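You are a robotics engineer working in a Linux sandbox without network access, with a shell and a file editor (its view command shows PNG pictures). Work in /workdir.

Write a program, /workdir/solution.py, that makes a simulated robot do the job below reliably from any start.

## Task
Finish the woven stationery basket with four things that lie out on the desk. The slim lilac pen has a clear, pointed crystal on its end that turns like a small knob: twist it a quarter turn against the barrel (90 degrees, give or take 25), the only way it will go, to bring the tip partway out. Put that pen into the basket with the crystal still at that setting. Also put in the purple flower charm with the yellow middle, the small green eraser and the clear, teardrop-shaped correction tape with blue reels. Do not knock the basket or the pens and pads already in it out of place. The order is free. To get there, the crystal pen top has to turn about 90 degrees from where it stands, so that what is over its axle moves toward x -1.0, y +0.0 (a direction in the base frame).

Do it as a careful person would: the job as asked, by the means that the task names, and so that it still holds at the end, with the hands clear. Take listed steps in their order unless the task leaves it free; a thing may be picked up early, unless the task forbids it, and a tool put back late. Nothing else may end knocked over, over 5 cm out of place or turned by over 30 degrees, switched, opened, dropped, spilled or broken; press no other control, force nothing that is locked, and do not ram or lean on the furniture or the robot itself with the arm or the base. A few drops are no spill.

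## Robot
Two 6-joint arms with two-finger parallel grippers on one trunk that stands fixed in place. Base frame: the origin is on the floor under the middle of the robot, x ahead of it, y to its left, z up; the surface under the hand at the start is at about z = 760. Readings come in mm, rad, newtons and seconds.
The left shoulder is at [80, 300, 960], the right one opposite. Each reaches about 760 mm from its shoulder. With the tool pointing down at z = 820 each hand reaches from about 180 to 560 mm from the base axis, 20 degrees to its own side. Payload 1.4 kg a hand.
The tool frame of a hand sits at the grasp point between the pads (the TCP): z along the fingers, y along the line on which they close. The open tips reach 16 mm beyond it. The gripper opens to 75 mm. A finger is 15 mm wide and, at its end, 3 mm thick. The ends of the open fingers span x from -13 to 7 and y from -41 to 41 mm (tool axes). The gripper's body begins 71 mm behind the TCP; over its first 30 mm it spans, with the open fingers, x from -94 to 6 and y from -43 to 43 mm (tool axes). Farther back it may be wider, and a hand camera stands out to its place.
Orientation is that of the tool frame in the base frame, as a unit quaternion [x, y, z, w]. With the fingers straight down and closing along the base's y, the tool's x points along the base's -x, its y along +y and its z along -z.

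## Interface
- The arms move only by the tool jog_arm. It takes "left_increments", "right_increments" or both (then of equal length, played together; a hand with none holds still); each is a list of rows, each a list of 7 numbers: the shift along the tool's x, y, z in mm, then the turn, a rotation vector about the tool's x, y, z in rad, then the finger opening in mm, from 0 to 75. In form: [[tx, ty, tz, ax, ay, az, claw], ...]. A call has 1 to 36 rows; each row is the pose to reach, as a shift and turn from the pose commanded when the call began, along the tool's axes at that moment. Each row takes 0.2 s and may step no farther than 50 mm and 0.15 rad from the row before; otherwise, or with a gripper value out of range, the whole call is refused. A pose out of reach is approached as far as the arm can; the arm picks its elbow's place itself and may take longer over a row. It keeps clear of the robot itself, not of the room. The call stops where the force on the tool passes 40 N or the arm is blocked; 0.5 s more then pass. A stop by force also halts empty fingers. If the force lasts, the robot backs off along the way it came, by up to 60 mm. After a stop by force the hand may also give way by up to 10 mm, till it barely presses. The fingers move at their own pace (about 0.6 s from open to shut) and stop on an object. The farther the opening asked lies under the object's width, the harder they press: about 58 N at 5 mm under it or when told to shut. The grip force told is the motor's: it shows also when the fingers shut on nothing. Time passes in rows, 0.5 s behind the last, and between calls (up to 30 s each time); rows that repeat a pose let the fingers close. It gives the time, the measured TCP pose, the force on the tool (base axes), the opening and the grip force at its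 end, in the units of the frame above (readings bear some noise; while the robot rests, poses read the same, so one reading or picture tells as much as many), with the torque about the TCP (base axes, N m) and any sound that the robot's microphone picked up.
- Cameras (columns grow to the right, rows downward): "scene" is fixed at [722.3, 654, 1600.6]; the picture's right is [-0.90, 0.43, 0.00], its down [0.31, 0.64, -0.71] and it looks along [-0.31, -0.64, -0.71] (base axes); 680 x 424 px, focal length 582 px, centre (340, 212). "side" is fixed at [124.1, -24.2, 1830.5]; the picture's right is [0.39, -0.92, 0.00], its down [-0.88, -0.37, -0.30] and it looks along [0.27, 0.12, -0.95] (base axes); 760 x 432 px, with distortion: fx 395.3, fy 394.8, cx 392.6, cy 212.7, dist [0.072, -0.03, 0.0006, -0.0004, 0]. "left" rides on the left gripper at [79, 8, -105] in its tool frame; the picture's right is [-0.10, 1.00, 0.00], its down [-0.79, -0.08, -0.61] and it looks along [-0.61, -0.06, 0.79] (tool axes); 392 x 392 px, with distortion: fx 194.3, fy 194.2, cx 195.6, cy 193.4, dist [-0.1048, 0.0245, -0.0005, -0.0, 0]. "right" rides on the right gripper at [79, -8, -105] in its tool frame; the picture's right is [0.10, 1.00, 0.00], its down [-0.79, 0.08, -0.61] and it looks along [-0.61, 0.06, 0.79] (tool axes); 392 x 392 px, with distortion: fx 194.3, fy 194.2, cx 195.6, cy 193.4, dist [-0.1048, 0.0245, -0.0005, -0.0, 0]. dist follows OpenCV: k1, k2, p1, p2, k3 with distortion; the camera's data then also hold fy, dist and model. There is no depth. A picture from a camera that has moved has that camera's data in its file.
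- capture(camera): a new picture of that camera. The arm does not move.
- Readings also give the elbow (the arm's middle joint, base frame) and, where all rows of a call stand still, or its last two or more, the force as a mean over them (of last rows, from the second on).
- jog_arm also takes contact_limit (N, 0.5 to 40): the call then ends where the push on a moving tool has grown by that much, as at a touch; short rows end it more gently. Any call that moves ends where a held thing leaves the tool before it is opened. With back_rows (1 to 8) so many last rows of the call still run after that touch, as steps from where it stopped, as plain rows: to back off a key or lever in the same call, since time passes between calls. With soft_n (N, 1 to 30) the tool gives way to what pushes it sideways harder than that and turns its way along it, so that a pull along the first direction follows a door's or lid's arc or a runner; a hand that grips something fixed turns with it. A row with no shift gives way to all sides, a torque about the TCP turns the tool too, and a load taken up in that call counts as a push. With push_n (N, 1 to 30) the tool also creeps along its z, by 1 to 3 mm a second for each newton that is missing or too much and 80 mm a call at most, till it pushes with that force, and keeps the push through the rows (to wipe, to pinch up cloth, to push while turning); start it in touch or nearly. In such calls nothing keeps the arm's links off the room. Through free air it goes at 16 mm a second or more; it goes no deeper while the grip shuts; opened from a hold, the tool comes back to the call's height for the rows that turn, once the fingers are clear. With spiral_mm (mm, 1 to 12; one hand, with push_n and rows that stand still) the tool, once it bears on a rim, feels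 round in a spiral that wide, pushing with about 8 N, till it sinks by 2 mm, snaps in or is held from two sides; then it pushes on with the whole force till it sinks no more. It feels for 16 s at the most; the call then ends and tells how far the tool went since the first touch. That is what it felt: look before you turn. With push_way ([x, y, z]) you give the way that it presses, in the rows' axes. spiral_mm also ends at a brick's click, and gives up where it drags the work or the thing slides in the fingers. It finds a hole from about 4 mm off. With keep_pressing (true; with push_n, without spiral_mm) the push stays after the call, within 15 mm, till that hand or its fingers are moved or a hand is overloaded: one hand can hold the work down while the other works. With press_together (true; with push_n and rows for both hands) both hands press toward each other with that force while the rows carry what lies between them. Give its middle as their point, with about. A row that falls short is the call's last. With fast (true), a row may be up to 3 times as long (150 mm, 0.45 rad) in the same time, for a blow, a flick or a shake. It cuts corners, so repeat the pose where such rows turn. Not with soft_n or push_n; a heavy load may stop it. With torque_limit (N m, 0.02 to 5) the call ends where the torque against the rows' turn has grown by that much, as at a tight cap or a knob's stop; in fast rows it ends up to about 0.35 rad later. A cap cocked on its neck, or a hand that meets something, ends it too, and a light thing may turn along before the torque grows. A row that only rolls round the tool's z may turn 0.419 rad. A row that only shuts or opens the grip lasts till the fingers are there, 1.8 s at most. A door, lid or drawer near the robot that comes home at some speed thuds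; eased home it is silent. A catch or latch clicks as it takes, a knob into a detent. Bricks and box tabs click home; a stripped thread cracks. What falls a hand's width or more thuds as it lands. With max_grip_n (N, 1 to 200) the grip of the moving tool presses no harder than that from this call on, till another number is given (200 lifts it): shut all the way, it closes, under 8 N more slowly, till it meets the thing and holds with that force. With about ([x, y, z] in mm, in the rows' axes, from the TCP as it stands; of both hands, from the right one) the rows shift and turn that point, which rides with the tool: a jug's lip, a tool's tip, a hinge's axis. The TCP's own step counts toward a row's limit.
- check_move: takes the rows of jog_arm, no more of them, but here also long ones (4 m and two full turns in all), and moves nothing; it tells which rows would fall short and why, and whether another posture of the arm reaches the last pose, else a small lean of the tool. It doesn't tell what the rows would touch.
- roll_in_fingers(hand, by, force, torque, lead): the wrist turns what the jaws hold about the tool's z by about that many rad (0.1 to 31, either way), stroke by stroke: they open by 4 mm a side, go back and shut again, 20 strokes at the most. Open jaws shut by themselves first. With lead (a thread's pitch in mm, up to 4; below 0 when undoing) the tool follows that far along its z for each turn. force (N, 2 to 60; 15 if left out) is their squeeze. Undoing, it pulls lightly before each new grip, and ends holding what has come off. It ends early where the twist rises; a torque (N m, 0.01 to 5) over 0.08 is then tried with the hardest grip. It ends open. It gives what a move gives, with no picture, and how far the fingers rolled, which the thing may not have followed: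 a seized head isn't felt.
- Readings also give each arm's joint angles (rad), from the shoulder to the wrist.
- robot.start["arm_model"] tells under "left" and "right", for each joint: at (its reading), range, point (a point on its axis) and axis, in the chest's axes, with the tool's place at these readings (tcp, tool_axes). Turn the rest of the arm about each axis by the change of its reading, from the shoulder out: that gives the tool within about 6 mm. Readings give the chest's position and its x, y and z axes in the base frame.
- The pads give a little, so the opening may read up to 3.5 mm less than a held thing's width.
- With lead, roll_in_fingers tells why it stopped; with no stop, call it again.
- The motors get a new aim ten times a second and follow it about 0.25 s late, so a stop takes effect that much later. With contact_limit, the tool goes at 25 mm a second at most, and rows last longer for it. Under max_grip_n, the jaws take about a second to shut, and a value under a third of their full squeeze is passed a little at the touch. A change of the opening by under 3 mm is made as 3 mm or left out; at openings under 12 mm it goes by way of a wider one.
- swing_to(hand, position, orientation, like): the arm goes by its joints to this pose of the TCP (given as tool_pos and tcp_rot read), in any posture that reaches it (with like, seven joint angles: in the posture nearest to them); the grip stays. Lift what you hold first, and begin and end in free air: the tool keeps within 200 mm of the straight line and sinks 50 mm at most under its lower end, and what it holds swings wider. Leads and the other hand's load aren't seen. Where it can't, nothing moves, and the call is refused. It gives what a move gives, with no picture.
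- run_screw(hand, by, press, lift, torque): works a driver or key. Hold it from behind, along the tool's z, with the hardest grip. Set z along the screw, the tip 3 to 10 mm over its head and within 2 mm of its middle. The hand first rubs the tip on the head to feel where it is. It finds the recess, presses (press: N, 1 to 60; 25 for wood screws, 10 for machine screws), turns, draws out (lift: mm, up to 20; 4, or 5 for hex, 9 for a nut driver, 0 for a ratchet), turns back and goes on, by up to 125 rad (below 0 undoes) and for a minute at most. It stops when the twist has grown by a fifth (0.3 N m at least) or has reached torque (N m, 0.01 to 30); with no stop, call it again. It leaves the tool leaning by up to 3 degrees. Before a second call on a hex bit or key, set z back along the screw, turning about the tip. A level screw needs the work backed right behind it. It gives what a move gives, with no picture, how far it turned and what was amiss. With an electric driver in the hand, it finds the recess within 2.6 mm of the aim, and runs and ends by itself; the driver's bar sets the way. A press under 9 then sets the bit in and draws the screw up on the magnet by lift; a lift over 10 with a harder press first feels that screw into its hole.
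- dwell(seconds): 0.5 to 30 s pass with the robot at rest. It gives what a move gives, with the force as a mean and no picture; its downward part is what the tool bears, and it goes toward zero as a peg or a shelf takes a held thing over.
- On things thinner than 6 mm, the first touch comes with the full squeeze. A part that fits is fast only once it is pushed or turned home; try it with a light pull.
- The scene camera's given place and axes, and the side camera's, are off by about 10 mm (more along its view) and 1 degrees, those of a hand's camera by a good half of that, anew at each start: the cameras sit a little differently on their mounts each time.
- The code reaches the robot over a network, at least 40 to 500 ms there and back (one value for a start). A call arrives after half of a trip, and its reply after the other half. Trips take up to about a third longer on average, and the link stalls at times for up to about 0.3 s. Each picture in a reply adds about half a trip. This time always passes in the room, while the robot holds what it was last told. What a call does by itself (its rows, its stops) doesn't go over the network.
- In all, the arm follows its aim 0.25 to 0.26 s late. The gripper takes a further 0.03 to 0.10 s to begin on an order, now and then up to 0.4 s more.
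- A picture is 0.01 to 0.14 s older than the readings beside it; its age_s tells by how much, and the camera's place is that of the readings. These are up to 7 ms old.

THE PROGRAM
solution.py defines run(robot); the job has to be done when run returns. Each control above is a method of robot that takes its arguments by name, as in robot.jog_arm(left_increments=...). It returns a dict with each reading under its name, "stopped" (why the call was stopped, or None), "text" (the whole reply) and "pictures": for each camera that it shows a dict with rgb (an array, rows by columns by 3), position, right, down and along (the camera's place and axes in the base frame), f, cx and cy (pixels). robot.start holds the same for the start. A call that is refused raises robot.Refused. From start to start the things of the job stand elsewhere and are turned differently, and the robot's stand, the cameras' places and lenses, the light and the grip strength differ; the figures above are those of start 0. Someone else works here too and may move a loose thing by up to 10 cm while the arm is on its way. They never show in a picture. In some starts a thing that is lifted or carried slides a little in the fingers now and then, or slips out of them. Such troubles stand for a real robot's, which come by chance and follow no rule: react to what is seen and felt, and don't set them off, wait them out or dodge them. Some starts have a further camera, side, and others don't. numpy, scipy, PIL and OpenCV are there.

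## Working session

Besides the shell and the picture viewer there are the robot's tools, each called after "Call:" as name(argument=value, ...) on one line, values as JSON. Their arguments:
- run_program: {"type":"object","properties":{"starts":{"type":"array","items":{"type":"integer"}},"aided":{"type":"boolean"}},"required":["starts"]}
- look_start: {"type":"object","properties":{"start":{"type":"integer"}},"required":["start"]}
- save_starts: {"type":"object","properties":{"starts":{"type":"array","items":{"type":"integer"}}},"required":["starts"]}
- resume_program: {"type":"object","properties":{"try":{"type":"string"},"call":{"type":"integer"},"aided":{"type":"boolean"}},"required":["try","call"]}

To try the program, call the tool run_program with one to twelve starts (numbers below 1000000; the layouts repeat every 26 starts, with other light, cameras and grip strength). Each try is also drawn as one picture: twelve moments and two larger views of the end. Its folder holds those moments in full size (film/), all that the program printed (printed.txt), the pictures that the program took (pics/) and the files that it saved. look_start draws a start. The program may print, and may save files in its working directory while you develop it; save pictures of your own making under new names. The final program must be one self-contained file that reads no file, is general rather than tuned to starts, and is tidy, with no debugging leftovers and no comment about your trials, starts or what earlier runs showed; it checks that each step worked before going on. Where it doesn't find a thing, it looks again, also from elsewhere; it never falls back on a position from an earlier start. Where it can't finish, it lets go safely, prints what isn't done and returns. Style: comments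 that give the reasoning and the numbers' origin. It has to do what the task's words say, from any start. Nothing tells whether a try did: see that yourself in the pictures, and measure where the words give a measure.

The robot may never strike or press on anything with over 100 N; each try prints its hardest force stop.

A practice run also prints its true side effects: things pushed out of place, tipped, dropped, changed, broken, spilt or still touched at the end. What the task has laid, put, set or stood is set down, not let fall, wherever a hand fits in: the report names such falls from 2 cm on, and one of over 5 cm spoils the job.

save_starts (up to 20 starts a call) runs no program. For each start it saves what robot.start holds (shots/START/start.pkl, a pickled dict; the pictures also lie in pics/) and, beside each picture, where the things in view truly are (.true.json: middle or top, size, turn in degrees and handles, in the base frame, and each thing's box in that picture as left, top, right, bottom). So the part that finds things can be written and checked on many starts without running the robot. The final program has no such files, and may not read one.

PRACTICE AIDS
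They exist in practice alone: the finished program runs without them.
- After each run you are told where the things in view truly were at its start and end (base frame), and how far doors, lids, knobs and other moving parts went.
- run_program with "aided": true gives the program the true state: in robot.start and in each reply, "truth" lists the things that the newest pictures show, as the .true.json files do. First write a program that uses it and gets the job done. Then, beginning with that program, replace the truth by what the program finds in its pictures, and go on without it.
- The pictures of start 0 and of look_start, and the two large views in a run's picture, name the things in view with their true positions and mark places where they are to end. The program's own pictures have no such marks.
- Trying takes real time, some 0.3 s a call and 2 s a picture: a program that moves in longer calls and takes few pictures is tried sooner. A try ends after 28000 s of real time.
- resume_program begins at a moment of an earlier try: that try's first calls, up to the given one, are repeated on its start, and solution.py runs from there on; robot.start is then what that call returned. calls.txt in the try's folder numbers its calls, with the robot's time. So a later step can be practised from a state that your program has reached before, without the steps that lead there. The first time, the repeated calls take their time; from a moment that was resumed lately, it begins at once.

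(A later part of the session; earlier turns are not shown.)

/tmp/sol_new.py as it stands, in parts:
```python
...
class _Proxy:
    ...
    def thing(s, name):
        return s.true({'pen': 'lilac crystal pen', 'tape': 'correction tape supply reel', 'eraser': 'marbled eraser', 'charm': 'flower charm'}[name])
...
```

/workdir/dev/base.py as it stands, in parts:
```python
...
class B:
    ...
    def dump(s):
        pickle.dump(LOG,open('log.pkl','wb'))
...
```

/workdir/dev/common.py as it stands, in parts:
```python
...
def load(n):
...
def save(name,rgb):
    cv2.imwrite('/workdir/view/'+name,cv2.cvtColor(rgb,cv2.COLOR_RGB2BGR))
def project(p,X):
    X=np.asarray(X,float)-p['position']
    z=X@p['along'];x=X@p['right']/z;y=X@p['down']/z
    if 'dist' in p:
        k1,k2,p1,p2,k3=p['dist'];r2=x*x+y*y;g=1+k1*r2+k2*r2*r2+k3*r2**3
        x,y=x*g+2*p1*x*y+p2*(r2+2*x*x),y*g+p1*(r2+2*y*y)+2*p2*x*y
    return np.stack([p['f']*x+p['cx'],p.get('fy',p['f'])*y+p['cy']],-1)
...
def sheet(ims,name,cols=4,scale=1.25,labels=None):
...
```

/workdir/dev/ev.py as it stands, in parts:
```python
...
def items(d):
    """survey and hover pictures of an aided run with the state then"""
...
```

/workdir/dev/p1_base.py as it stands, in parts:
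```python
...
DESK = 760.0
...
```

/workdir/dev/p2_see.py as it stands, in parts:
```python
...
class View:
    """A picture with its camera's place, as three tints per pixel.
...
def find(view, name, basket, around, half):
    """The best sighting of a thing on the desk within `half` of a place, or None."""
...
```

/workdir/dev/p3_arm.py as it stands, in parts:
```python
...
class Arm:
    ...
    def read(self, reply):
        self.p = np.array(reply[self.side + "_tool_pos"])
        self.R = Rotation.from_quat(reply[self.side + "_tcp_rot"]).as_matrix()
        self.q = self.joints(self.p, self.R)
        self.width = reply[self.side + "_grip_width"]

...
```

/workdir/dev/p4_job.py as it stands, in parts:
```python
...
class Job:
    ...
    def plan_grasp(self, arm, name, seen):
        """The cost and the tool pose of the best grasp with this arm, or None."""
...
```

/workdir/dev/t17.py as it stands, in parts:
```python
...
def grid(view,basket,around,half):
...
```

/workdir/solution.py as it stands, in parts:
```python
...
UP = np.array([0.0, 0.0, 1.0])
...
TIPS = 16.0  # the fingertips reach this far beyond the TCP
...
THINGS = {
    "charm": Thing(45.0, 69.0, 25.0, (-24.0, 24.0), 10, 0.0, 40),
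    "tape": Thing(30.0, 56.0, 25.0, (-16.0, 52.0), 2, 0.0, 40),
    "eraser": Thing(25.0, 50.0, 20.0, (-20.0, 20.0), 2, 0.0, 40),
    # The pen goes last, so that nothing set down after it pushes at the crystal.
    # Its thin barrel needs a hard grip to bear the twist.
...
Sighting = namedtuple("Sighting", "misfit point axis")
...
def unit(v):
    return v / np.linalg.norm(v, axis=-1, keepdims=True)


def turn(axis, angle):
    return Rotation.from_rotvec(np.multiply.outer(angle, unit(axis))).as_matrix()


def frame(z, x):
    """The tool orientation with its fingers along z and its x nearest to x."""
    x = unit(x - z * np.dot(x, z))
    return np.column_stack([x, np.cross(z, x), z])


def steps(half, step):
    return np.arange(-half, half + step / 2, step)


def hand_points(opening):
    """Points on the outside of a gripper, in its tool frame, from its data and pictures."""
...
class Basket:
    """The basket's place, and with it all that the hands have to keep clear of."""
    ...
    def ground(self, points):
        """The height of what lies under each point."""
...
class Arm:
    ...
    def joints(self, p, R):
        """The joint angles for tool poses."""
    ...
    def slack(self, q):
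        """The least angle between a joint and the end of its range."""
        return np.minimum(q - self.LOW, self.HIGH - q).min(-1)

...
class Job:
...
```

View /workdir/runs/031_start117/film.png

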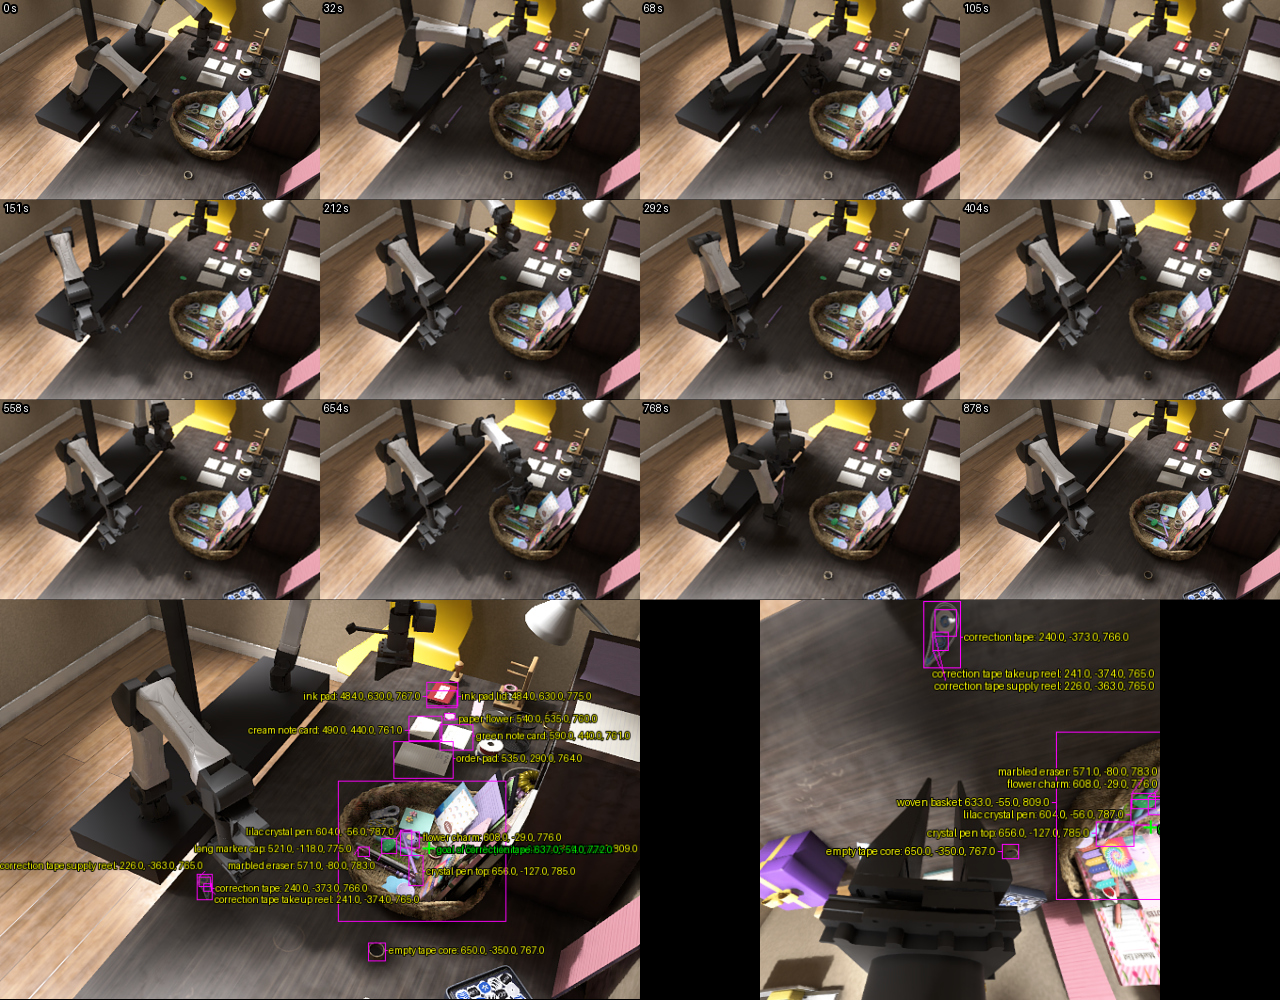

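View /workdir/runs/031_start121/film.png

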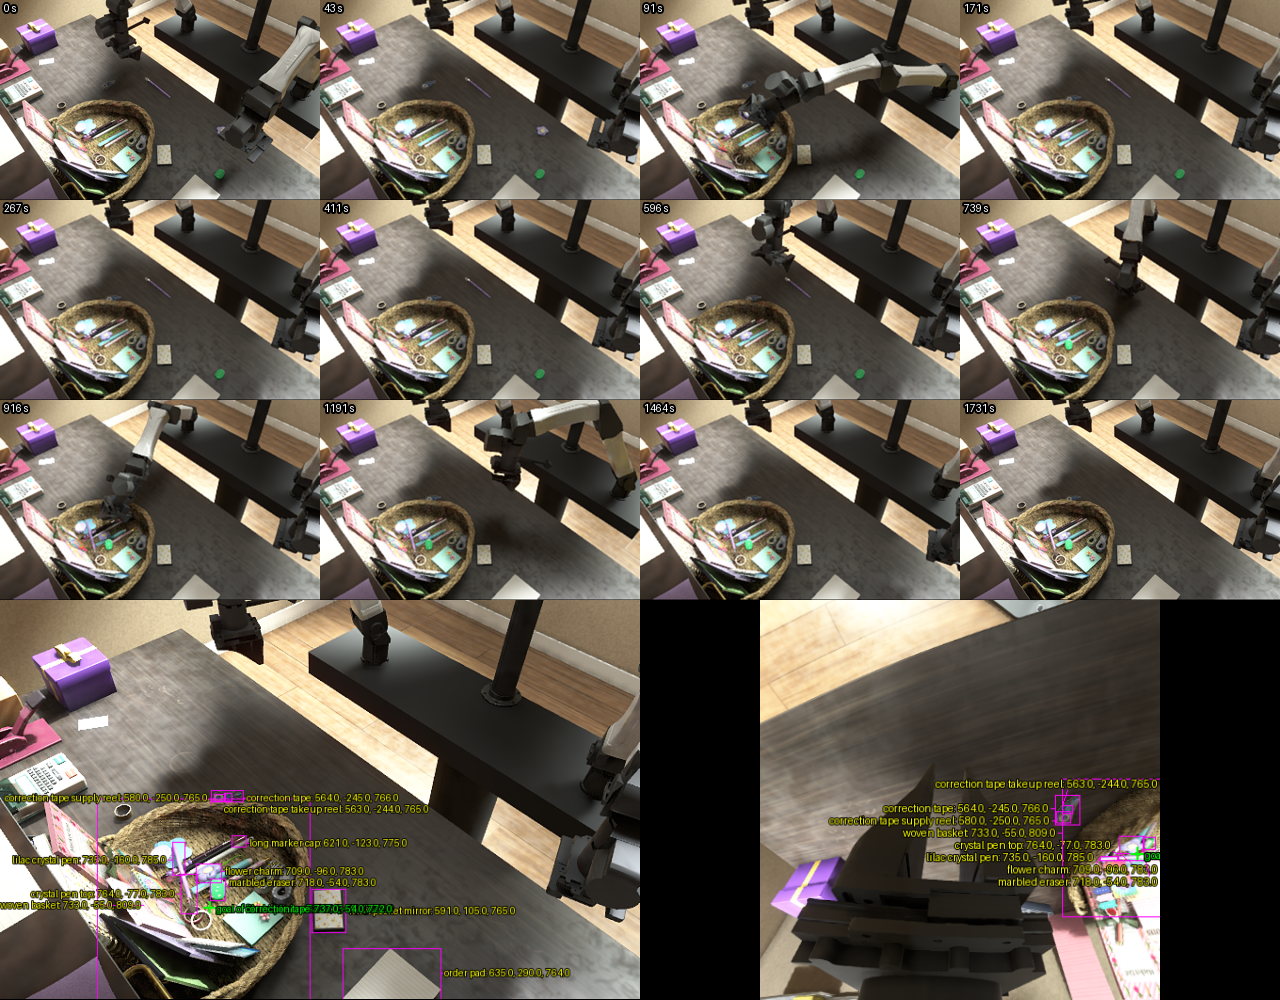

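```bash
cd /workdir && cat > dev/t50.py <<'E'
import sys; sys.path.insert(0,'/workdir'); sys.path.insert(0,'/workdir/dev')
from common import *
import solution as S
from solution import *
class Fake:
    Refused=ValueError
    def __init__(s,st): s.start=st
    def swing_to(s,**k): return s.start
def truth(T,name):
    if name=='pen':
        c=np.array(T['lilac crystal pen']['centre']);ax=S.unit((np.array(T['crystal pen top']['centre'])-c)*(1,1,0));pt=c+17*ax
    elif name=='tape':
        pt=np.array(T['correction tape supply reel']['centre']);ax=S.unit((np.array(T['correction tape takeup reel']['centre'])-pt)*(1,1,0))
    else:
        t=T['marbled eraser' if name=='eraser' else 'flower charm'];pt=np.array(t['centre']);a=np.radians(t['yaw']+90);ax=np.array([np.cos(a),np.sin(a),0])
    pt=pt.astype(float);pt[2]=760
    return pt,ax
def mkjob(n):
    st,T=load(n)
    job=S.Job(Fake(st)); b=np.array(T['woven basket']['centre'],float);b[2]=828;job.basket=S.Basket(b)
    return job,T
if __name__=='__main__':
  for n,pt,ax in ((13,(226,-363,760),(15,-11,0)),(17,(580,-250,760),(-17,6,0))):
    job,T=mkjob(n);arm=job.arms[1];thing=THINGS['tape'];seen=Sighting(0,np.array(pt,float),unit(np.array(ax,float)))
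    hull=hand_points(thing.opening)
    print(n,'shoulder',arm.shoulder,'dist',np.linalg.norm((seen.point-arm.shoulder)[:2]),'basket',np.linalg.norm((seen.point-job.basket.middle)[:2]))
    for way,lean in product(range(2),np.radians(steps(60,10))):
        x=turn(UP,np.pi*way)@seen.axis
        R=frame(-UP,x)@turn(np.array([0,1.,0]),lean);p=seen.point+2*UP-R@(0,0,TIPS-2)
        q=arm.joints(p+np.array([-10*UP,25*UP]),R)
        pts=p+hull@R.T;cl=pts[:,2]-job.basket.ground(pts)
        print(way,round(np.degrees(lean)),'slack',arm.slack(q).round(2),np.degrees(q[1]).round(),'clear',round(cl.min()),hull[cl.argmin()].round())
E
python dev/t50.py
```

```text
13 shoulder [  60.1 -300.2  960. ] dist 177.38841563078464 basket 510.40474135728795
0 -60 slack [-1. -1.] [ -27.   46.   94.  100.    8. -176.] clear -27 [ 95. -24. -92.]
0 -50 slack [-0.97 -0.97] [ -27.   36.  103.   91.    7. -174.] clear -3 [ 95. -24. -92.]
0 -40 slack [-0.94 -0.94] [ -26.   26.  112.   82.    7. -172.] clear -1 [ 2. 31. 16.]
0 -30 slack [-0.9 -0.9] [ -24.   16.  121.   72.    6. -170.] clear -4 [-65.  54. -55.]
0 -20 slack [-0.85 -0.85] [ -22.    6.  130.   63.    5. -167.] clear -16 [-65.  54. -55.]
0 -10 slack [-0.8 -0.8] [ -20.   -4.  139.   55.    3. -164.] clear -37 [-35.  44. -31.]
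0 0 slack [-0.72 -0.72] [ -16.  -15.  148.   46.    0. -159.] clear -159 [-94.  52. -65.]
0 10 slack [-0.63 -0.63] [ -10.  -25.  157.   39.   -4. -154.] clear -177 [-94.  52. -65.]
0 20 slack [-0.5 -0.5] [  -1.  -34.  165.   32.  -11. -147.] clear -196 [-94.  52. -65.]
0 30 slack [-0.32 -0.32] [  12.  -37.  173.   23.  -22. -136.] clear -217 [-94.  52. -65.]
0 40 slack [-0.69 -0.34] [  30.   50.  180.  -69.  -36. -120.] clear -238 [-94.  52. -65.]
0 50 slack [-0.14 -0.25] [ 48.  71. 175. -72. -50. -98.] clear -259 [-94.  52. -65.]
0 60 slack [ 0.03 -0.08] [ 62.  64. 165. -34. -59. -73.] clear -280 [-94.  52. -65.]
1 -60 slack [-2.34 -0.32] [  16. -104.  178.   60.  -43.   33.] clear -267 [ 95. -24. -92.]
1 -50 slack [-1.64 -0.23] [  2. -52. 174.  16. -28.  27.] clear -243 [ 95. -24. -92.]
1 -40 slack [-0.19 -0.1 ] [ -8. -38. 166.  15. -18.  22.] clear -218 [ 95. -24. -92.]
1 -30 slack [-0.03  0.05] [-15. -26. 158.  20. -11.  19.] clear -194 [ 95. -24. -92.]
1 -20 slack [0.14 0.2 ] [-19. -15. 149.  27.  -6.  16.] clear -171 [ 95. -24. -92.]
1 -10 slack [0.3  0.36] [-22.  -5. 140.  35.  -2.  14.] clear -150 [ 95. -24. -92.]
1 0 slack [0.48 0.52] [-24.   5. 131.  44.   0.  12.] clear -132 [ 95. -24. -92.]
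1 10 slack [0.65 0.68] [-25.  16. 121.  53.   2.  11.] clear 0 [ 2. 31. 16.]
1 20 slack [0.82 0.7 ] [-26.  26. 112.  62.   3.   9.] clear 1 [ 2. 31. 16.]
1 30 slack [0.65 0.54] [-27.  35. 103.  71.   4.   8.] clear 1 [ 2. 31. 16.]
1 40 slack [0.47 0.38] [-28.  45.  94.  80.   5.   6.] clear 2 [ 2. 31. 16.]
1 50 slack [0.29 0.22] [-28.  55.  85.  89.   6.   5.] clear -19 [-94.  52. -65.]
1 60 slack [0.11 0.06] [-29.  65.  77.  98.   7.   4.] clear -40 [-94.  52. -65.]
17 shoulder [  59.9 -300.   959.9] dist 522.4978564549332 basket 247.85883078881818
0 -60 slack [0.87 0.97] [ 14.  41. 102. -19. -28.  18.] clear -34 [ 2. 31. 16.]
0 -50 slack [1.13 1.13] [ 12.  40.  94.   1. -23.  21.] clear -33 [ 2. 31. 16.]
0 -40 slack [1.15 1.13] [ 10.  42.  82.  19. -18.  23.] clear -32 [ 2. 31. 16.]
0 -30 slack [0.92 0.89] [  8.  47.  68.  38. -13.  24.] clear -31 [ 2. 31. 16.]
0 -20 slack [0.61 0.57] [ 6. 56. 50. 56. -9. 25.] clear -36 [-20.  35. -10.]
0 -10 slack [0.13 0.04] [ 5. 71. 19. 81. -4. 24.] clear -41 [-20.  35. -10.]
0 0 slack [-0.3 -0.3] [ 4. 81.  0. 99.  0. 23.] clear -47 [-20.  35. -10.]
0 10 slack [-0.3 -0.3] [  2.  83.   0. 106.   4.  22.] clear -53 [-20.  35. -10.]
0 20 slack [-0.3 -0.3] [  1.  85.   0. 114.   7.  20.] clear -59 [-20.  35. -10.]
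0 30 slack [-0.3  -0.33] [  1.  88.   0. 121.  10.  18.] clear -68 [-94.  52. -65.]
0 40 slack [-0.41 -0.46] [  0.  90.   0. 128.  12.  15.] clear -89 [-94.  52. -65.]
0 50 slack [-0.53 -0.58] [ -0.  93.   0. 135.  14.  12.] clear -110 [-94.  52. -65.]
0 60 slack [-0.66 -0.71] [ -1.  96.   0. 142.  16.  10.] clear -131 [-94.  52. -65.]
1 -60 slack [-0.9 -0.9] [   0.   90.    0.  148.   17. -170.] clear -70 [  6. -44. -31.]
1 -50 slack [-0.84 -0.84] [   1.   88.    0.  140.   16. -166.] clear -62 [  6. -44. -31.]
1 -40 slack [-0.79 -0.79] [   2.   85.    0.  133.   14. -163.] clear -57 [  6. -35. -10.]
1 -30 slack [-0.73 -0.73] [   3.   83.    0.  125.   11. -160.] clear -52 [  6. -35. -10.]
1 -20 slack [-0.69 -0.69] [   5.   81.    0.  117.    8. -157.] clear -47 [  6. -35. -10.]
1 -10 slack [-0.64 -0.64] [   6.   72.   17.  100.    4. -155.] clear -42 [  6. -35. -10.]
1 0 slack [-0.61 -0.61] [   8.   56.   49.   75.    0. -153.] clear -36 [  6. -35. -10.]
1 10 slack [-0.58 -0.58] [   9.   48.   67.   56.   -5. -151.] clear -36 [  2. -31.  16.]
1 20 slack [-0.57 -0.57] [  11.   43.   81.   39.  -10. -151.] clear -36 [  2. -31.  16.]
1 30 slack [-0.58 -0.58] [  13.   41.   92.   21.  -16. -151.] clear -36 [  2. -31.  16.]
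1 40 slack [-0.6 -0.6] [  15.   42.  101.    3.  -21. -153.] clear -35 [  2. -31.  16.]
1 50 slack [-0.65 -0.65] [  16.   45.  107.  -16.  -27. -155.] clear -35 [  2. -31.  16.]
1 60 slack [-0.73 -0.73] [  17.   52.  109.  -36.  -31. -160.] clear -40 [-94.  52. -65.]
```

```bash
cd /workdir && cat > dev/t51.py <<'E'
from t50 import *
import time
rng=np.random.default_rng(0)
bad={k:[] for k in THINGS};good={k:[] for k in THINGS}
t0=time.time()
for n in range(26):
    job,T=mkjob(n)
    for name in THINGS:
        try: pt,ax=truth(T,name)
        except KeyError: continue
        for k in range(30):
            a=rng.uniform(0,2*np.pi);d=rng.uniform(60,100)
            p=pt+d*np.array([np.cos(a),np.sin(a),0]);x=turn(UP,np.radians(rng.uniform(-35,35)))@ax
            b=job.basket.middle
            ends=p+np.outer(np.array(THINGS[name].ends)+THINGS[name].offset,x)
            if ends[:,0].min()<b[0]-480+10 or np.linalg.norm((ends-b)[:,:2],axis=1).min()<205 or np.linalg.norm((p-b)[:2])<220: continue
            ok=any(job.plan_grasp(arm,name,Sighting(0,p,x)) for arm in job.arms)
            (good if ok else bad)[name].append((n,*p[:2],*x[:2],*b[:2]))
print(time.time()-t0)
import matplotlib; matplotlib.use('Agg'); import matplotlib.pyplot as plt
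fig,A=plt.subplots(2,2,figsize=(14,11))
for a,name in zip(A.flat,THINGS):
    print(name,len(good[name]),len(bad[name]))
    for D,c in ((good,'g'),(bad,'r')):
        D=np.array(D[name]).reshape(-1,7)
        a.quiver(-D[:,2],D[:,1],-D[:,4],D[:,3],color=c,width=0.002,scale=50)
    a.set_title(name);a.set_aspect('equal');a.grid()
plt.tight_layout();plt.savefig('/workdir/view/feas.png',dpi=80)
E
cd dev && python t51.py
```

```text
29.179532051086426Traceback (most recent call last):
  File "/workdir/dev/t51.py", line 20, in <module>
    import matplotlib; matplotlib.use('Agg'); import matplotlib.pyplot as plt
    ^^^^^^^^^^^^^^^^^
ModuleNotFoundError: No module named 'matplotlib'
```

```bash
cd /workdir && python - <<'E'
s=open('dev/t51.py').read()
s=s[:s.index('import matplotlib')]
s+='''ims=[]
for name in THINGS:
    print(name,len(good[name]),len(bad[name]))
    im=np.full((650,1100,3),255,np.uint8)
    P=lambda x,y:(int(550-y),int(750-x))
    for y in (300,-300):
        for r in (10,200,500): cv2.circle(im,P(60,y),r,(180,180,180),1)
    cv2.line(im,P(165,-500),P(165,500),(0,0,0))
    for D,c in ((good,(0,170,0)),(bad,(255,0,0))):
        for n,x,y,ax,ay,bx,by in D[name]:
            cv2.line(im,P(x-7*ax,y-7*ay),P(x+7*ax,y+7*ay),c,1 if c[1] else 2)
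    cv2.putText(im,name,(10,30),0,1,(0,0,0),2);ims.append(cv2.resize(im,None,fx=.65,fy=.65,interpolation=cv2.INTER_AREA))
save('feas.png',np.vstack([np.hstack(ims[:2]),np.hstack(ims[2:])]))
pickle.dump(bad,open('/workdir/dev/bad.pkl','wb'))
'''
open('dev/t51.py','w').write(s)
E
cd dev && python t51.py
```

```text
24.5772225856781
charm 676 18
tape 681 26
eraser 679 25
pen 722 24
```

View /workdir/view/feas.png

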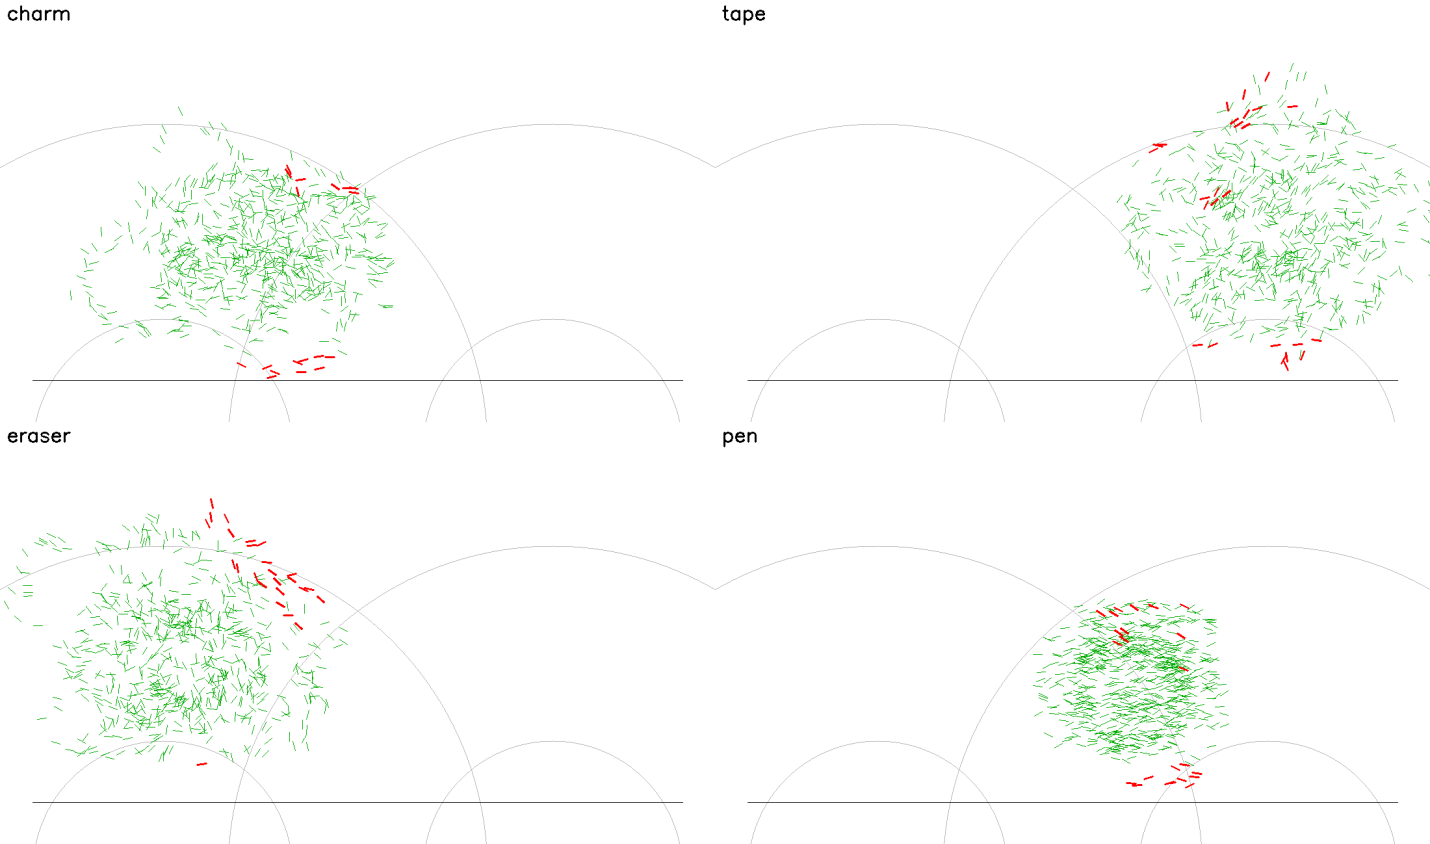

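```bash
cd /workdir && cat > dev/t52.py <<'E'
from common import *
import re
NAMES=['lilac crystal pen','correction tape','marbled eraser','flower charm']
for d in sorted(glob.glob('/workdir/runs/*')):
    f=d+'/log.pkl'
    if not os.path.exists(f): continue
    try: L=pickle.load(open(f,'rb'))
    except Exception as e: continue
    last={};n=0
    for i,(name,kw,r,tag) in enumerate(L):
        for t in r.get('truth',[]) or []:
            if t['name'] in NAMES:
                c=np.array(t['centre'])
                if t['name'] in last:
                    c0,y0,done=last[t['name']]
                    if not done and c[2]<768 and np.linalg.norm(c-c0)>15:
                        print(os.path.basename(d),i,t['name'],c0,'->',c,round(np.linalg.norm(c-c0)),round((t['yaw']-y0+180)%360-180),tag[-40:])
                    last[t['name']]=(c,t['yaw'],done or c[2]>=768)
                else: last[t['name']]=(c,t['yaw'],False)
    n=sum('truth' in r for _,_,r,_ in L)
    print(os.path.basename(d),n>0,end='; ') if 0 else None
E
cd dev && python t52.py; ls /workdir/runs | wc -l
```

```text
97Traceback (most recent call last):
  File "/workdir/dev/t52.py", line 10, in <module>
    for i,(name,kw,r,tag) in enumerate(L):
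          ^^^^^^^^^^^^^^^
ValueError: not enough values to unpack (expected 4, got 2)
```

```bash
cd /workdir && ls runs/031_start117/pics | wc -l; grep -n "capture" runs/031_start117/calls.txt | head -60; ls runs/031_start117/pics | head -80 | tr '\n' ' '
```

```text
278
7:7 7.7 s capture
10:10 12.0 s capture
13:13 15.3 s capture
16:16 18.2 s capture
21:21 28.5 s capture
24:24 31.9 s capture
27:27 34.8 s capture
32:32 43.4 s capture
35:35 46.7 s capture
42:42 60.2 s capture
45:45 63.5 s capture
68:68 114.7 s capture
71:71 118.1 s capture
74:74 121.5 s capture
77:77 125.0 s capture
82:82 132.4 s capture
85:85 135.9 s capture
88:88 139.4 s capture
91:91 142.8 s capture
96:96 150.8 s capture
102:102 159.5 s capture
105:105 162.8 s capture
107:107 165.3 s capture
109:109 168.7 s capture
112:112 172.9 s capture
123:123 185.6 s capture
126:126 189.1 s capture
129:129 192.5 s capture
132:132 195.9 s capture
137:137 203.3 s capture
140:140 206.7 s capture
143:143 210.4 s capture
146:146 213.8 s capture
151:151 221.8 s capture
162:162 233.0 s capture
165:165 236.5 s capture
168:168 240.0 s capture
171:171 243.4 s capture
176:176 251.0 s capture
179:179 254.5 s capture
182:182 257.9 s capture
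185:185 261.4 s capture
190:190 269.3 s capture
193:193 272.6 s capture
196:196 275.9 s capture
199:199 279.1 s capture
205:205 288.4 s capture
216:216 301.3 s capture
219:219 304.7 s capture
222:222 308.2 s capture
225:225 311.7 s capture
230:230 319.3 s capture
233:233 322.8 s capture
236:236 326.2 s capture
239:239 329.7 s capture
244:244 337.7 s capture
247:247 340.9 s capture
250:250 344.2 s capture
253:253 347.5 s capture
258:258 354.8 s capture
000_left.json 000_left.png 000_right.json 000_right.png 000_scene.json 000_scene.png 000_side.json 000_side.png 008_scene.json 008_scene.png 011_left.json 011_left.png 015_left.json 015_left.png 019_left.json 019_left.png 025_right.json 025_right.png 029_right.json 029_right.png 032_right.json 032_right.png 039_left.json 039_left.png 042_left.json 042_left.png 051_right.json 051_right.png 055_right.json 055_right.png 086_right.json 086_right.png 089_right.json 089_right.png 093_right.json 093_right.png 096_right.json 096_right.png 102_left.json 102_left.png 106_left.json 106_left.png 109_left.json 109_left.png 113_left.json 113_left.png 119_right.json 119_right.png 126_right.json 126_right.png 129_right.json 129_right.png 131_right.json 131_right.png 134_right.json 134_right.png 137_right.json 137_right.png 149_right.json 149_right.png 153_right.json 153_right.png 156_right.json 156_right.png 159_right.json 159_right.png 165_left.json 165_left.png 168_left.json 168_left.png 171_left.json 171_left.png 175_left.json 175_left.png 180_right.json 180_right.png 192_right.json 192_right.png 196_right.json 196_right.png 
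```

```bash
cd /workdir/dev && sed -i 's/^    last={};n=0/    if len(L[0])!=4: continue\n    last={};n=0/' t52.py && python t52.py; python - <<'E'
from common import *
d='/workdir/runs/031_start117/pics/'
fs=['086_right','119_right','126_right','129_right','131_right','134_right','137_right','180_right']
sheet([cv2.imread(d+f+'.png')[...,::-1].copy() for f in fs],'s117.png',labels=fs,scale=0.9)
print(open(d+'137_right.json').read())
E
```

```text
009_start7 23 flower charm [417.  62. 766.] -> [417.   2. 766.] 60 -3 flower charm slide>follow>send
009_start7 24 flower charm [417.   2. 766.] -> [417. -18. 766.] 20 2 flower charm settle>follow>send
014_start0 26 flower charm [303. 321. 766.] -> [313. 258. 766.] 64 1 tempt>stow>pick>aim_at>slide>follow>send
015_start0 39 flower charm [303. 321. 766.] -> [355. 364. 766.] 67 2 tempt>stow>pick>aim_at>slide>follow>send
016_start10 42 flower charm [364. 198. 766.] -> [298. 151. 766.] 81 1 tempt>stow>pick>aim_at>slide>follow>send
016_start12 152 lilac crystal pen [380. -73. 764.] -> [431. -19. 764.] 74 -19 tempt>stow>pick>aim_at>slide>follow>send
016_start16 42 flower charm [426.  71. 766.] -> [353.  61. 766.] 74 0 tempt>stow>pick>aim_at>slide>follow>send
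016_start21 46 flower charm [250. 112. 766.] -> [255.  15. 766.] 97 -6 tempt>stow>pick>aim_at>slide>follow>send
020_start13 109 correction tape [ 247. -274.  766.] -> [ 229. -214.  766.] 63 9 tempt>stow>pick>aim_at>slide>follow>send
020_start15 72 correction tape [ 307. -290.  766.] -> [ 286. -200.  766.] 92 -3 tempt>stow>pick>aim_at>slide>follow>send
020_start19 79 flower charm [270. 207. 766.] -> [257. 199. 766.] 15 26  attempt>stow>pick>rise>follow>send
020_start22 82 correction tape [ 452. -236.  766.] -> [ 527. -219.  766.] 77 -5 tempt>stow>pick>aim_at>slide>follow>send
021_start48 45 flower charm [372.  41. 766.] -> [413.   5. 766.] 55 2 tempt>stow>pick>aim_at>slide>follow>send
022_start29 80 correction tape [ 458. -453.  766.] -> [ 528. -407.  766.] 84 17 tempt>stow>pick>aim_at>slide>follow>send
022_start74 173 lilac crystal pen [380. -73. 764.] -> [322. -99. 764.] 64 31 tempt>stow>pick>aim_at>slide>follow>send
023_start26 39 flower charm [303. 321. 766.] -> [267. 358. 766.] 52 -3 tempt>stow>pick>aim_at>slide>follow>send
023_start44 236 lilac crystal pen [340. -24. 764.] -> [304.  -7. 765.] 40 -28  attempt>stow>pick>rise>follow>send
023_start44 237 lilac crystal pen [304.  -7. 765.] -> [288.   3. 764.] 19 -10  attempt>recover>sync
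{"position": [181.5, -328.9, 976.8], "right": [0.6551, 0.7553, 0.019], "down": [0.6625, -0.5862, 0.4664], "along": [0.3634, -0.2929, -0.8844], "f": 194.3, "cx": 195.6, "cy": 193.4, "fy": 194.2, "dist": [-0.1048, 0.0245, -0.0005, -0.0, 0], "model": "radial", "age_s": 0.03}
```

View /workdir/view/s117.png

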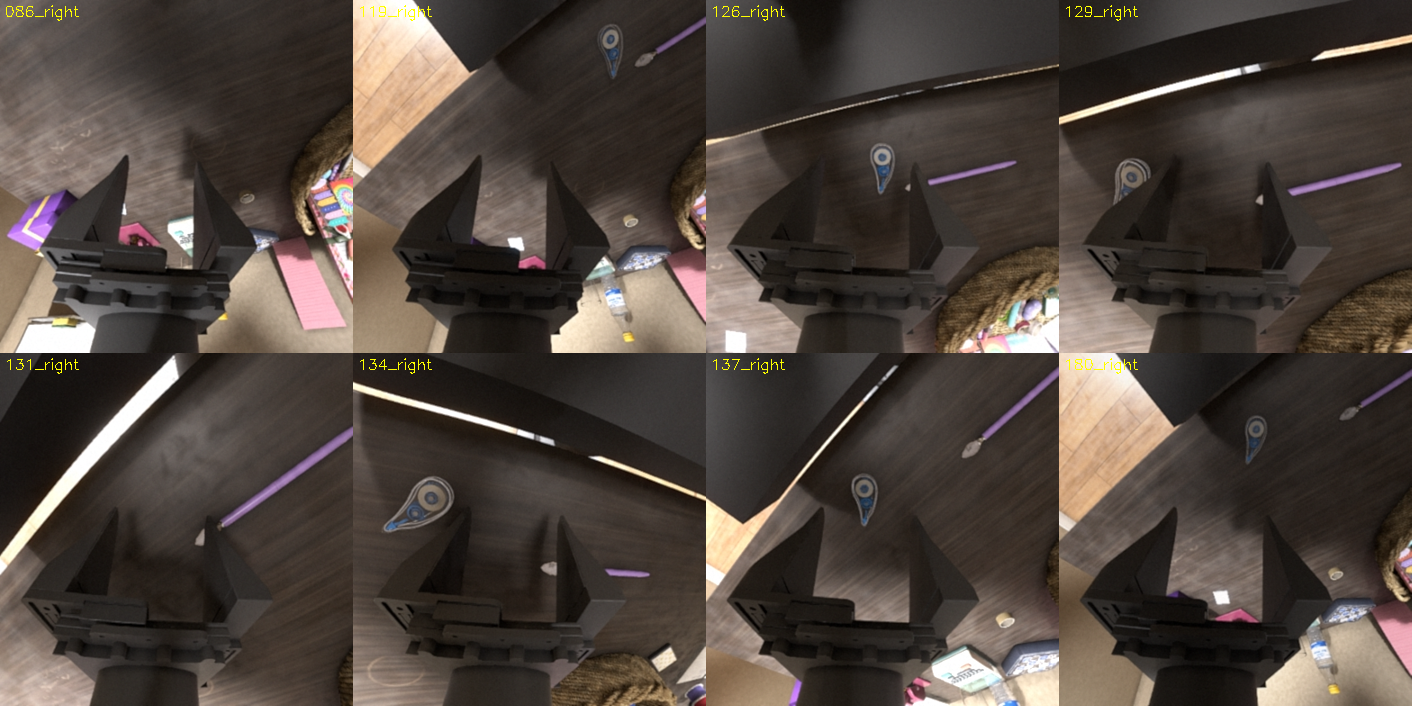

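```bash
cd /workdir/dev && cat > t53.py <<'E'
from common import *
d='/workdir/runs/031_start117/pics/'
fs=['119_right','126_right','129_right','131_right','134_right','137_right']
ims=[]
for f in fs:
    p=json.load(open(d+f+'.json'));p={k:np.array(v) if isinstance(v,list) else v for k,v in p.items()}
    im=cv2.imread(d+f+'.png')[...,::-1].astype(float);im=(255*(im/255)**0.55).astype(np.uint8)
    im=cv2.resize(im,None,fx=1.2,fy=1.2)
    for (x,z),c in (((153,760),(0,255,0)),((165,850),(255,0,0)),((165,790),(0,128,255))):
        P=np.array([(x,y,z) for y in range(-400,-100,12)],float)
        P=P[(P-p['position'])@p['along']>40]
        for u,v in project(p,P)*1.2: 
            if abs(u)<2000 and abs(v)<2000: cv2.circle(im,(int(u),int(v)),1,c,-1)
    ims.append(im);print(f,p['position'])
sheet(ims,'beam.png',cols=3,scale=1,labels=fs)
E
python t53.py
```

```text
119_right [ 169.  -394.  1045.5]
126_right [ 179.9 -285.7  985.7]
129_right [ 190.2 -273.8  923.3]
131_right [ 215.6 -218.2  917.7]
134_right [ 192.  -332.4  915. ]
137_right [ 181.5 -328.9  976.8]
```

View /workdir/view/beam.png

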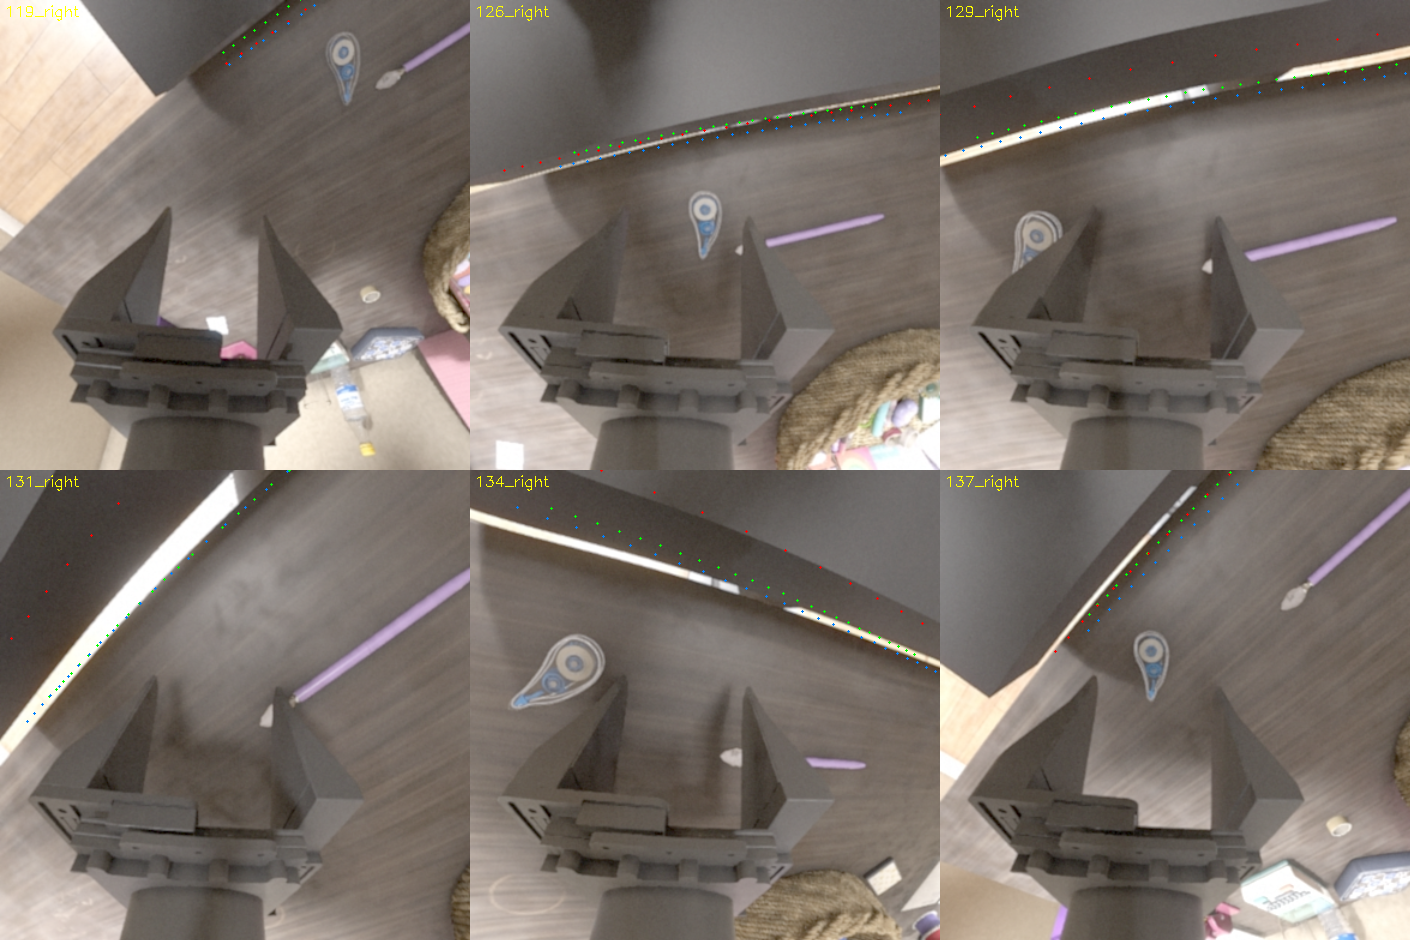

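```bash
cd /workdir/dev && cat > t54.py <<'E'
from t50 import *
def pic(d,f):
    p=json.load(open(d+f+'.json'));p={k:np.array(v) if isinstance(v,list) else v for k,v in p.items()}
    p['rgb']=cv2.imread(d+f+'.png')[...,::-1].copy();return p
for run,n in (('031_start117',13),('031_start121',17)):
    d=f'/workdir/runs/{run}/pics/';job,T=mkjob(n);arm=job.arms[1]
    fs=sorted(os.path.basename(f)[:-4] for f in glob.glob(d+'*right.png'))[4:22]
    for f in fs:
        p=pic(d,f);s=find(View(p),'tape',job.basket.middle,np.array(p['position']),330)
        if s and s.misfit<.3:
            pl=job.plan_grasp(arm,'tape',s)
            print(run,f,round(s.misfit,2),s.point.round(),s.axis.round(2),pl and round(pl[0],2))
E
python t54.py
```

```text
031_start117 119_right 0.1 [ 213. -297.  760.] [ 0.96 -0.26  0.  ] 1.14
031_start117 126_right 0.09 [ 226. -288.  760.] [ 0.97 -0.26  0.  ] 1.14
031_start117 134_right 0.1 [ 232. -373.  760.] [ 0.68 -0.73  0.  ] 0.17
031_start117 137_right 0.09 [ 214. -380.  760.] [ 0.65 -0.76  0.  ] None
031_start117 180_right 0.1 [ 213. -386.  760.] [ 0.69 -0.73  0.  ] None
031_start121 090_right 0.1 [ 528. -330.  760.] [-1.    0.07  0.  ] 0.31
031_start121 097_right 0.05 [ 540. -337.  760.] [-1.   -0.04  0.  ] 0.56
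031_start121 103_right 0.12 [ 569. -268.  760.] [-0.79  0.61  0.  ] 0.92
031_start121 1042_right 0.08 [ 566. -259.  760.] [-0.87  0.5   0.  ] 0.86
031_start121 1045_right 0.1 [ 588. -262.  760.] [-0.86  0.52  0.  ] None
031_start121 1079_right 0.08 [ 597. -257.  760.] [-0.9   0.44  0.  ] None
```

```bash
cd /workdir/dev && cat > t55.py <<'E'
from t50 import *
import collections
def ground(b,points,give):
    x,y=points[...,0],points[...,1]
    r=np.hypot(x-b[0],y-b[1])+give
    h=np.interp(r,[192,204,212,216],[851,842,826,DESK])
    h=np.maximum(h,np.interp(x+give,[178,184],[865,DESK]))
    return np.where(np.hypot(x-80,np.abs(y)-300)<70,1000,h)
def need(job,name,pt,ax,leans,skews,tilts):
    thing=THINGS[name];hull=hand_points(thing.opening);best=99
    ang=np.radians(list(product(360*np.arange(thing.ways)/thing.ways,skews,leans,tilts)))
    R=frame(-UP,ax)@Rotation.from_euler('ZYX',np.column_stack([ang[:,0]+ang[:,1],ang[:,2:]])).as_matrix()
    p=pt+2*UP-R@(0,0,TIPS-2)
    pts=p[:,None]+hull@R.transpose(0,2,1)
    lift=np.maximum(760-pts[...,2].min(1),0);ok0=lift<8;p[:,2]+=lift;pts[...,2]+=lift[:,None]
    gives=np.arange(0,41,5)
    cl=np.array([(pts[...,2]-ground(job.basket.middle,pts,g)).min(1)>-3 for g in gives])
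    g=np.where(cl.any(0),gives[cl.argmax(0)],98)
    for arm in job.arms:
        around=np.array([-10*UP,25*UP,25*UP+thing.offset*ax])
        s=arm.slack(arm.joints(p+around[:,None],R)).min(0)
        m=(s>0.04)&ok0
        if m.any(): best=min(best,g[m].min())
    return best
rng=np.random.default_rng(0);cases={k:[] for k in THINGS}
for n in range(26):
    job,T=mkjob(n)
    for name in THINGS:
        try: pt,ax=truth(T,name)
        except KeyError: continue
        for k in range(60):
            a=rng.uniform(0,2*np.pi);d=rng.uniform(50,100)
            p=pt+d*np.array([np.cos(a),np.sin(a),0]);x=turn(UP,np.radians(rng.uniform(-35,35)))@ax
            b=job.basket.middle
            ends=p+np.outer(np.array(THINGS[name].ends)+THINGS[name].offset,x)
            w=THINGS[name].width/2
            if min(ends[:,0].min(),p[0]-w)<b[0]-480+15 or np.linalg.norm((ends-b)[:,:2],axis=1).min()<205 or np.linalg.norm((p-b)[:2])<205+w: continue
            if need(job,name,p,x,steps(THINGS[name].lean,10),[0],[0])>0: cases[name].append((job,p,x,n))
for name in THINGS:
    L=steps(THINGS[name].lean,10)
    print(name,len(cases[name]),'of ~1450')
    for lab,a in (('base',(L,[0],[0])),('lean50',(steps(50,10),[0],[0])),('skew20',(steps(40,10),[-20,0,20],[0])),('skew30',(steps(40,10),[-30,-15,0,15,30],[0])),('tilt10',(L,[0],[-10,0,10])),('all',(steps(40,10),[-20,0,20],[-10,0,10]))):
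        print('   ',lab,sorted(collections.Counter(int(need(j,name,p,x,*a)) for j,p,x,n in cases[name]).items()))
E
python t55.py
```

```text
charm 0 of ~1450
    base []
    lean50 []
    skew20 []
    skew30 []
    tilt10 []
    all []
tape 13 of ~1450
    base [(5, 3), (10, 4), (15, 2), (20, 2), (98, 1), (99, 1)]
    lean50 [(5, 5), (10, 3), (15, 1), (20, 2), (98, 1), (99, 1)]
    skew20 [(0, 9), (5, 4)]
    skew30 [(0, 11), (5, 2)]
    tilt10 [(0, 8), (5, 4), (10, 1)]
    all [(0, 11), (5, 2)]
eraser 31 of ~1450
    base [(5, 6), (10, 5), (15, 7), (20, 2), (25, 2), (30, 4), (40, 2), (98, 1), (99, 2)]
    lean50 [(0, 2), (5, 7), (10, 5), (15, 4), (20, 3), (25, 3), (30, 2), (40, 2), (98, 1), (99, 2)]
    skew20 [(0, 16), (5, 3), (10, 2), (15, 3), (20, 4), (25, 1), (30, 2)]
    skew30 [(0, 18), (5, 3), (10, 3), (15, 4), (20, 2), (30, 1)]
    tilt10 [(0, 14), (5, 3), (10, 4), (15, 6), (20, 4)]
    all [(0, 19), (5, 3), (10, 5), (15, 4)]
pen 37 of ~1450
    base [(5, 14), (10, 10), (15, 6), (20, 2), (30, 3), (35, 1), (99, 1)]
    lean50 [(0, 30), (5, 4), (15, 1), (20, 2)]
    skew20 [(0, 34), (10, 3)]
    skew30 [(0, 34), (5, 2), (10, 1)]
    tilt10 [(0, 32), (5, 2), (15, 2), (20, 1)]
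    all [(0, 34), (5, 1), (10, 2)]
```

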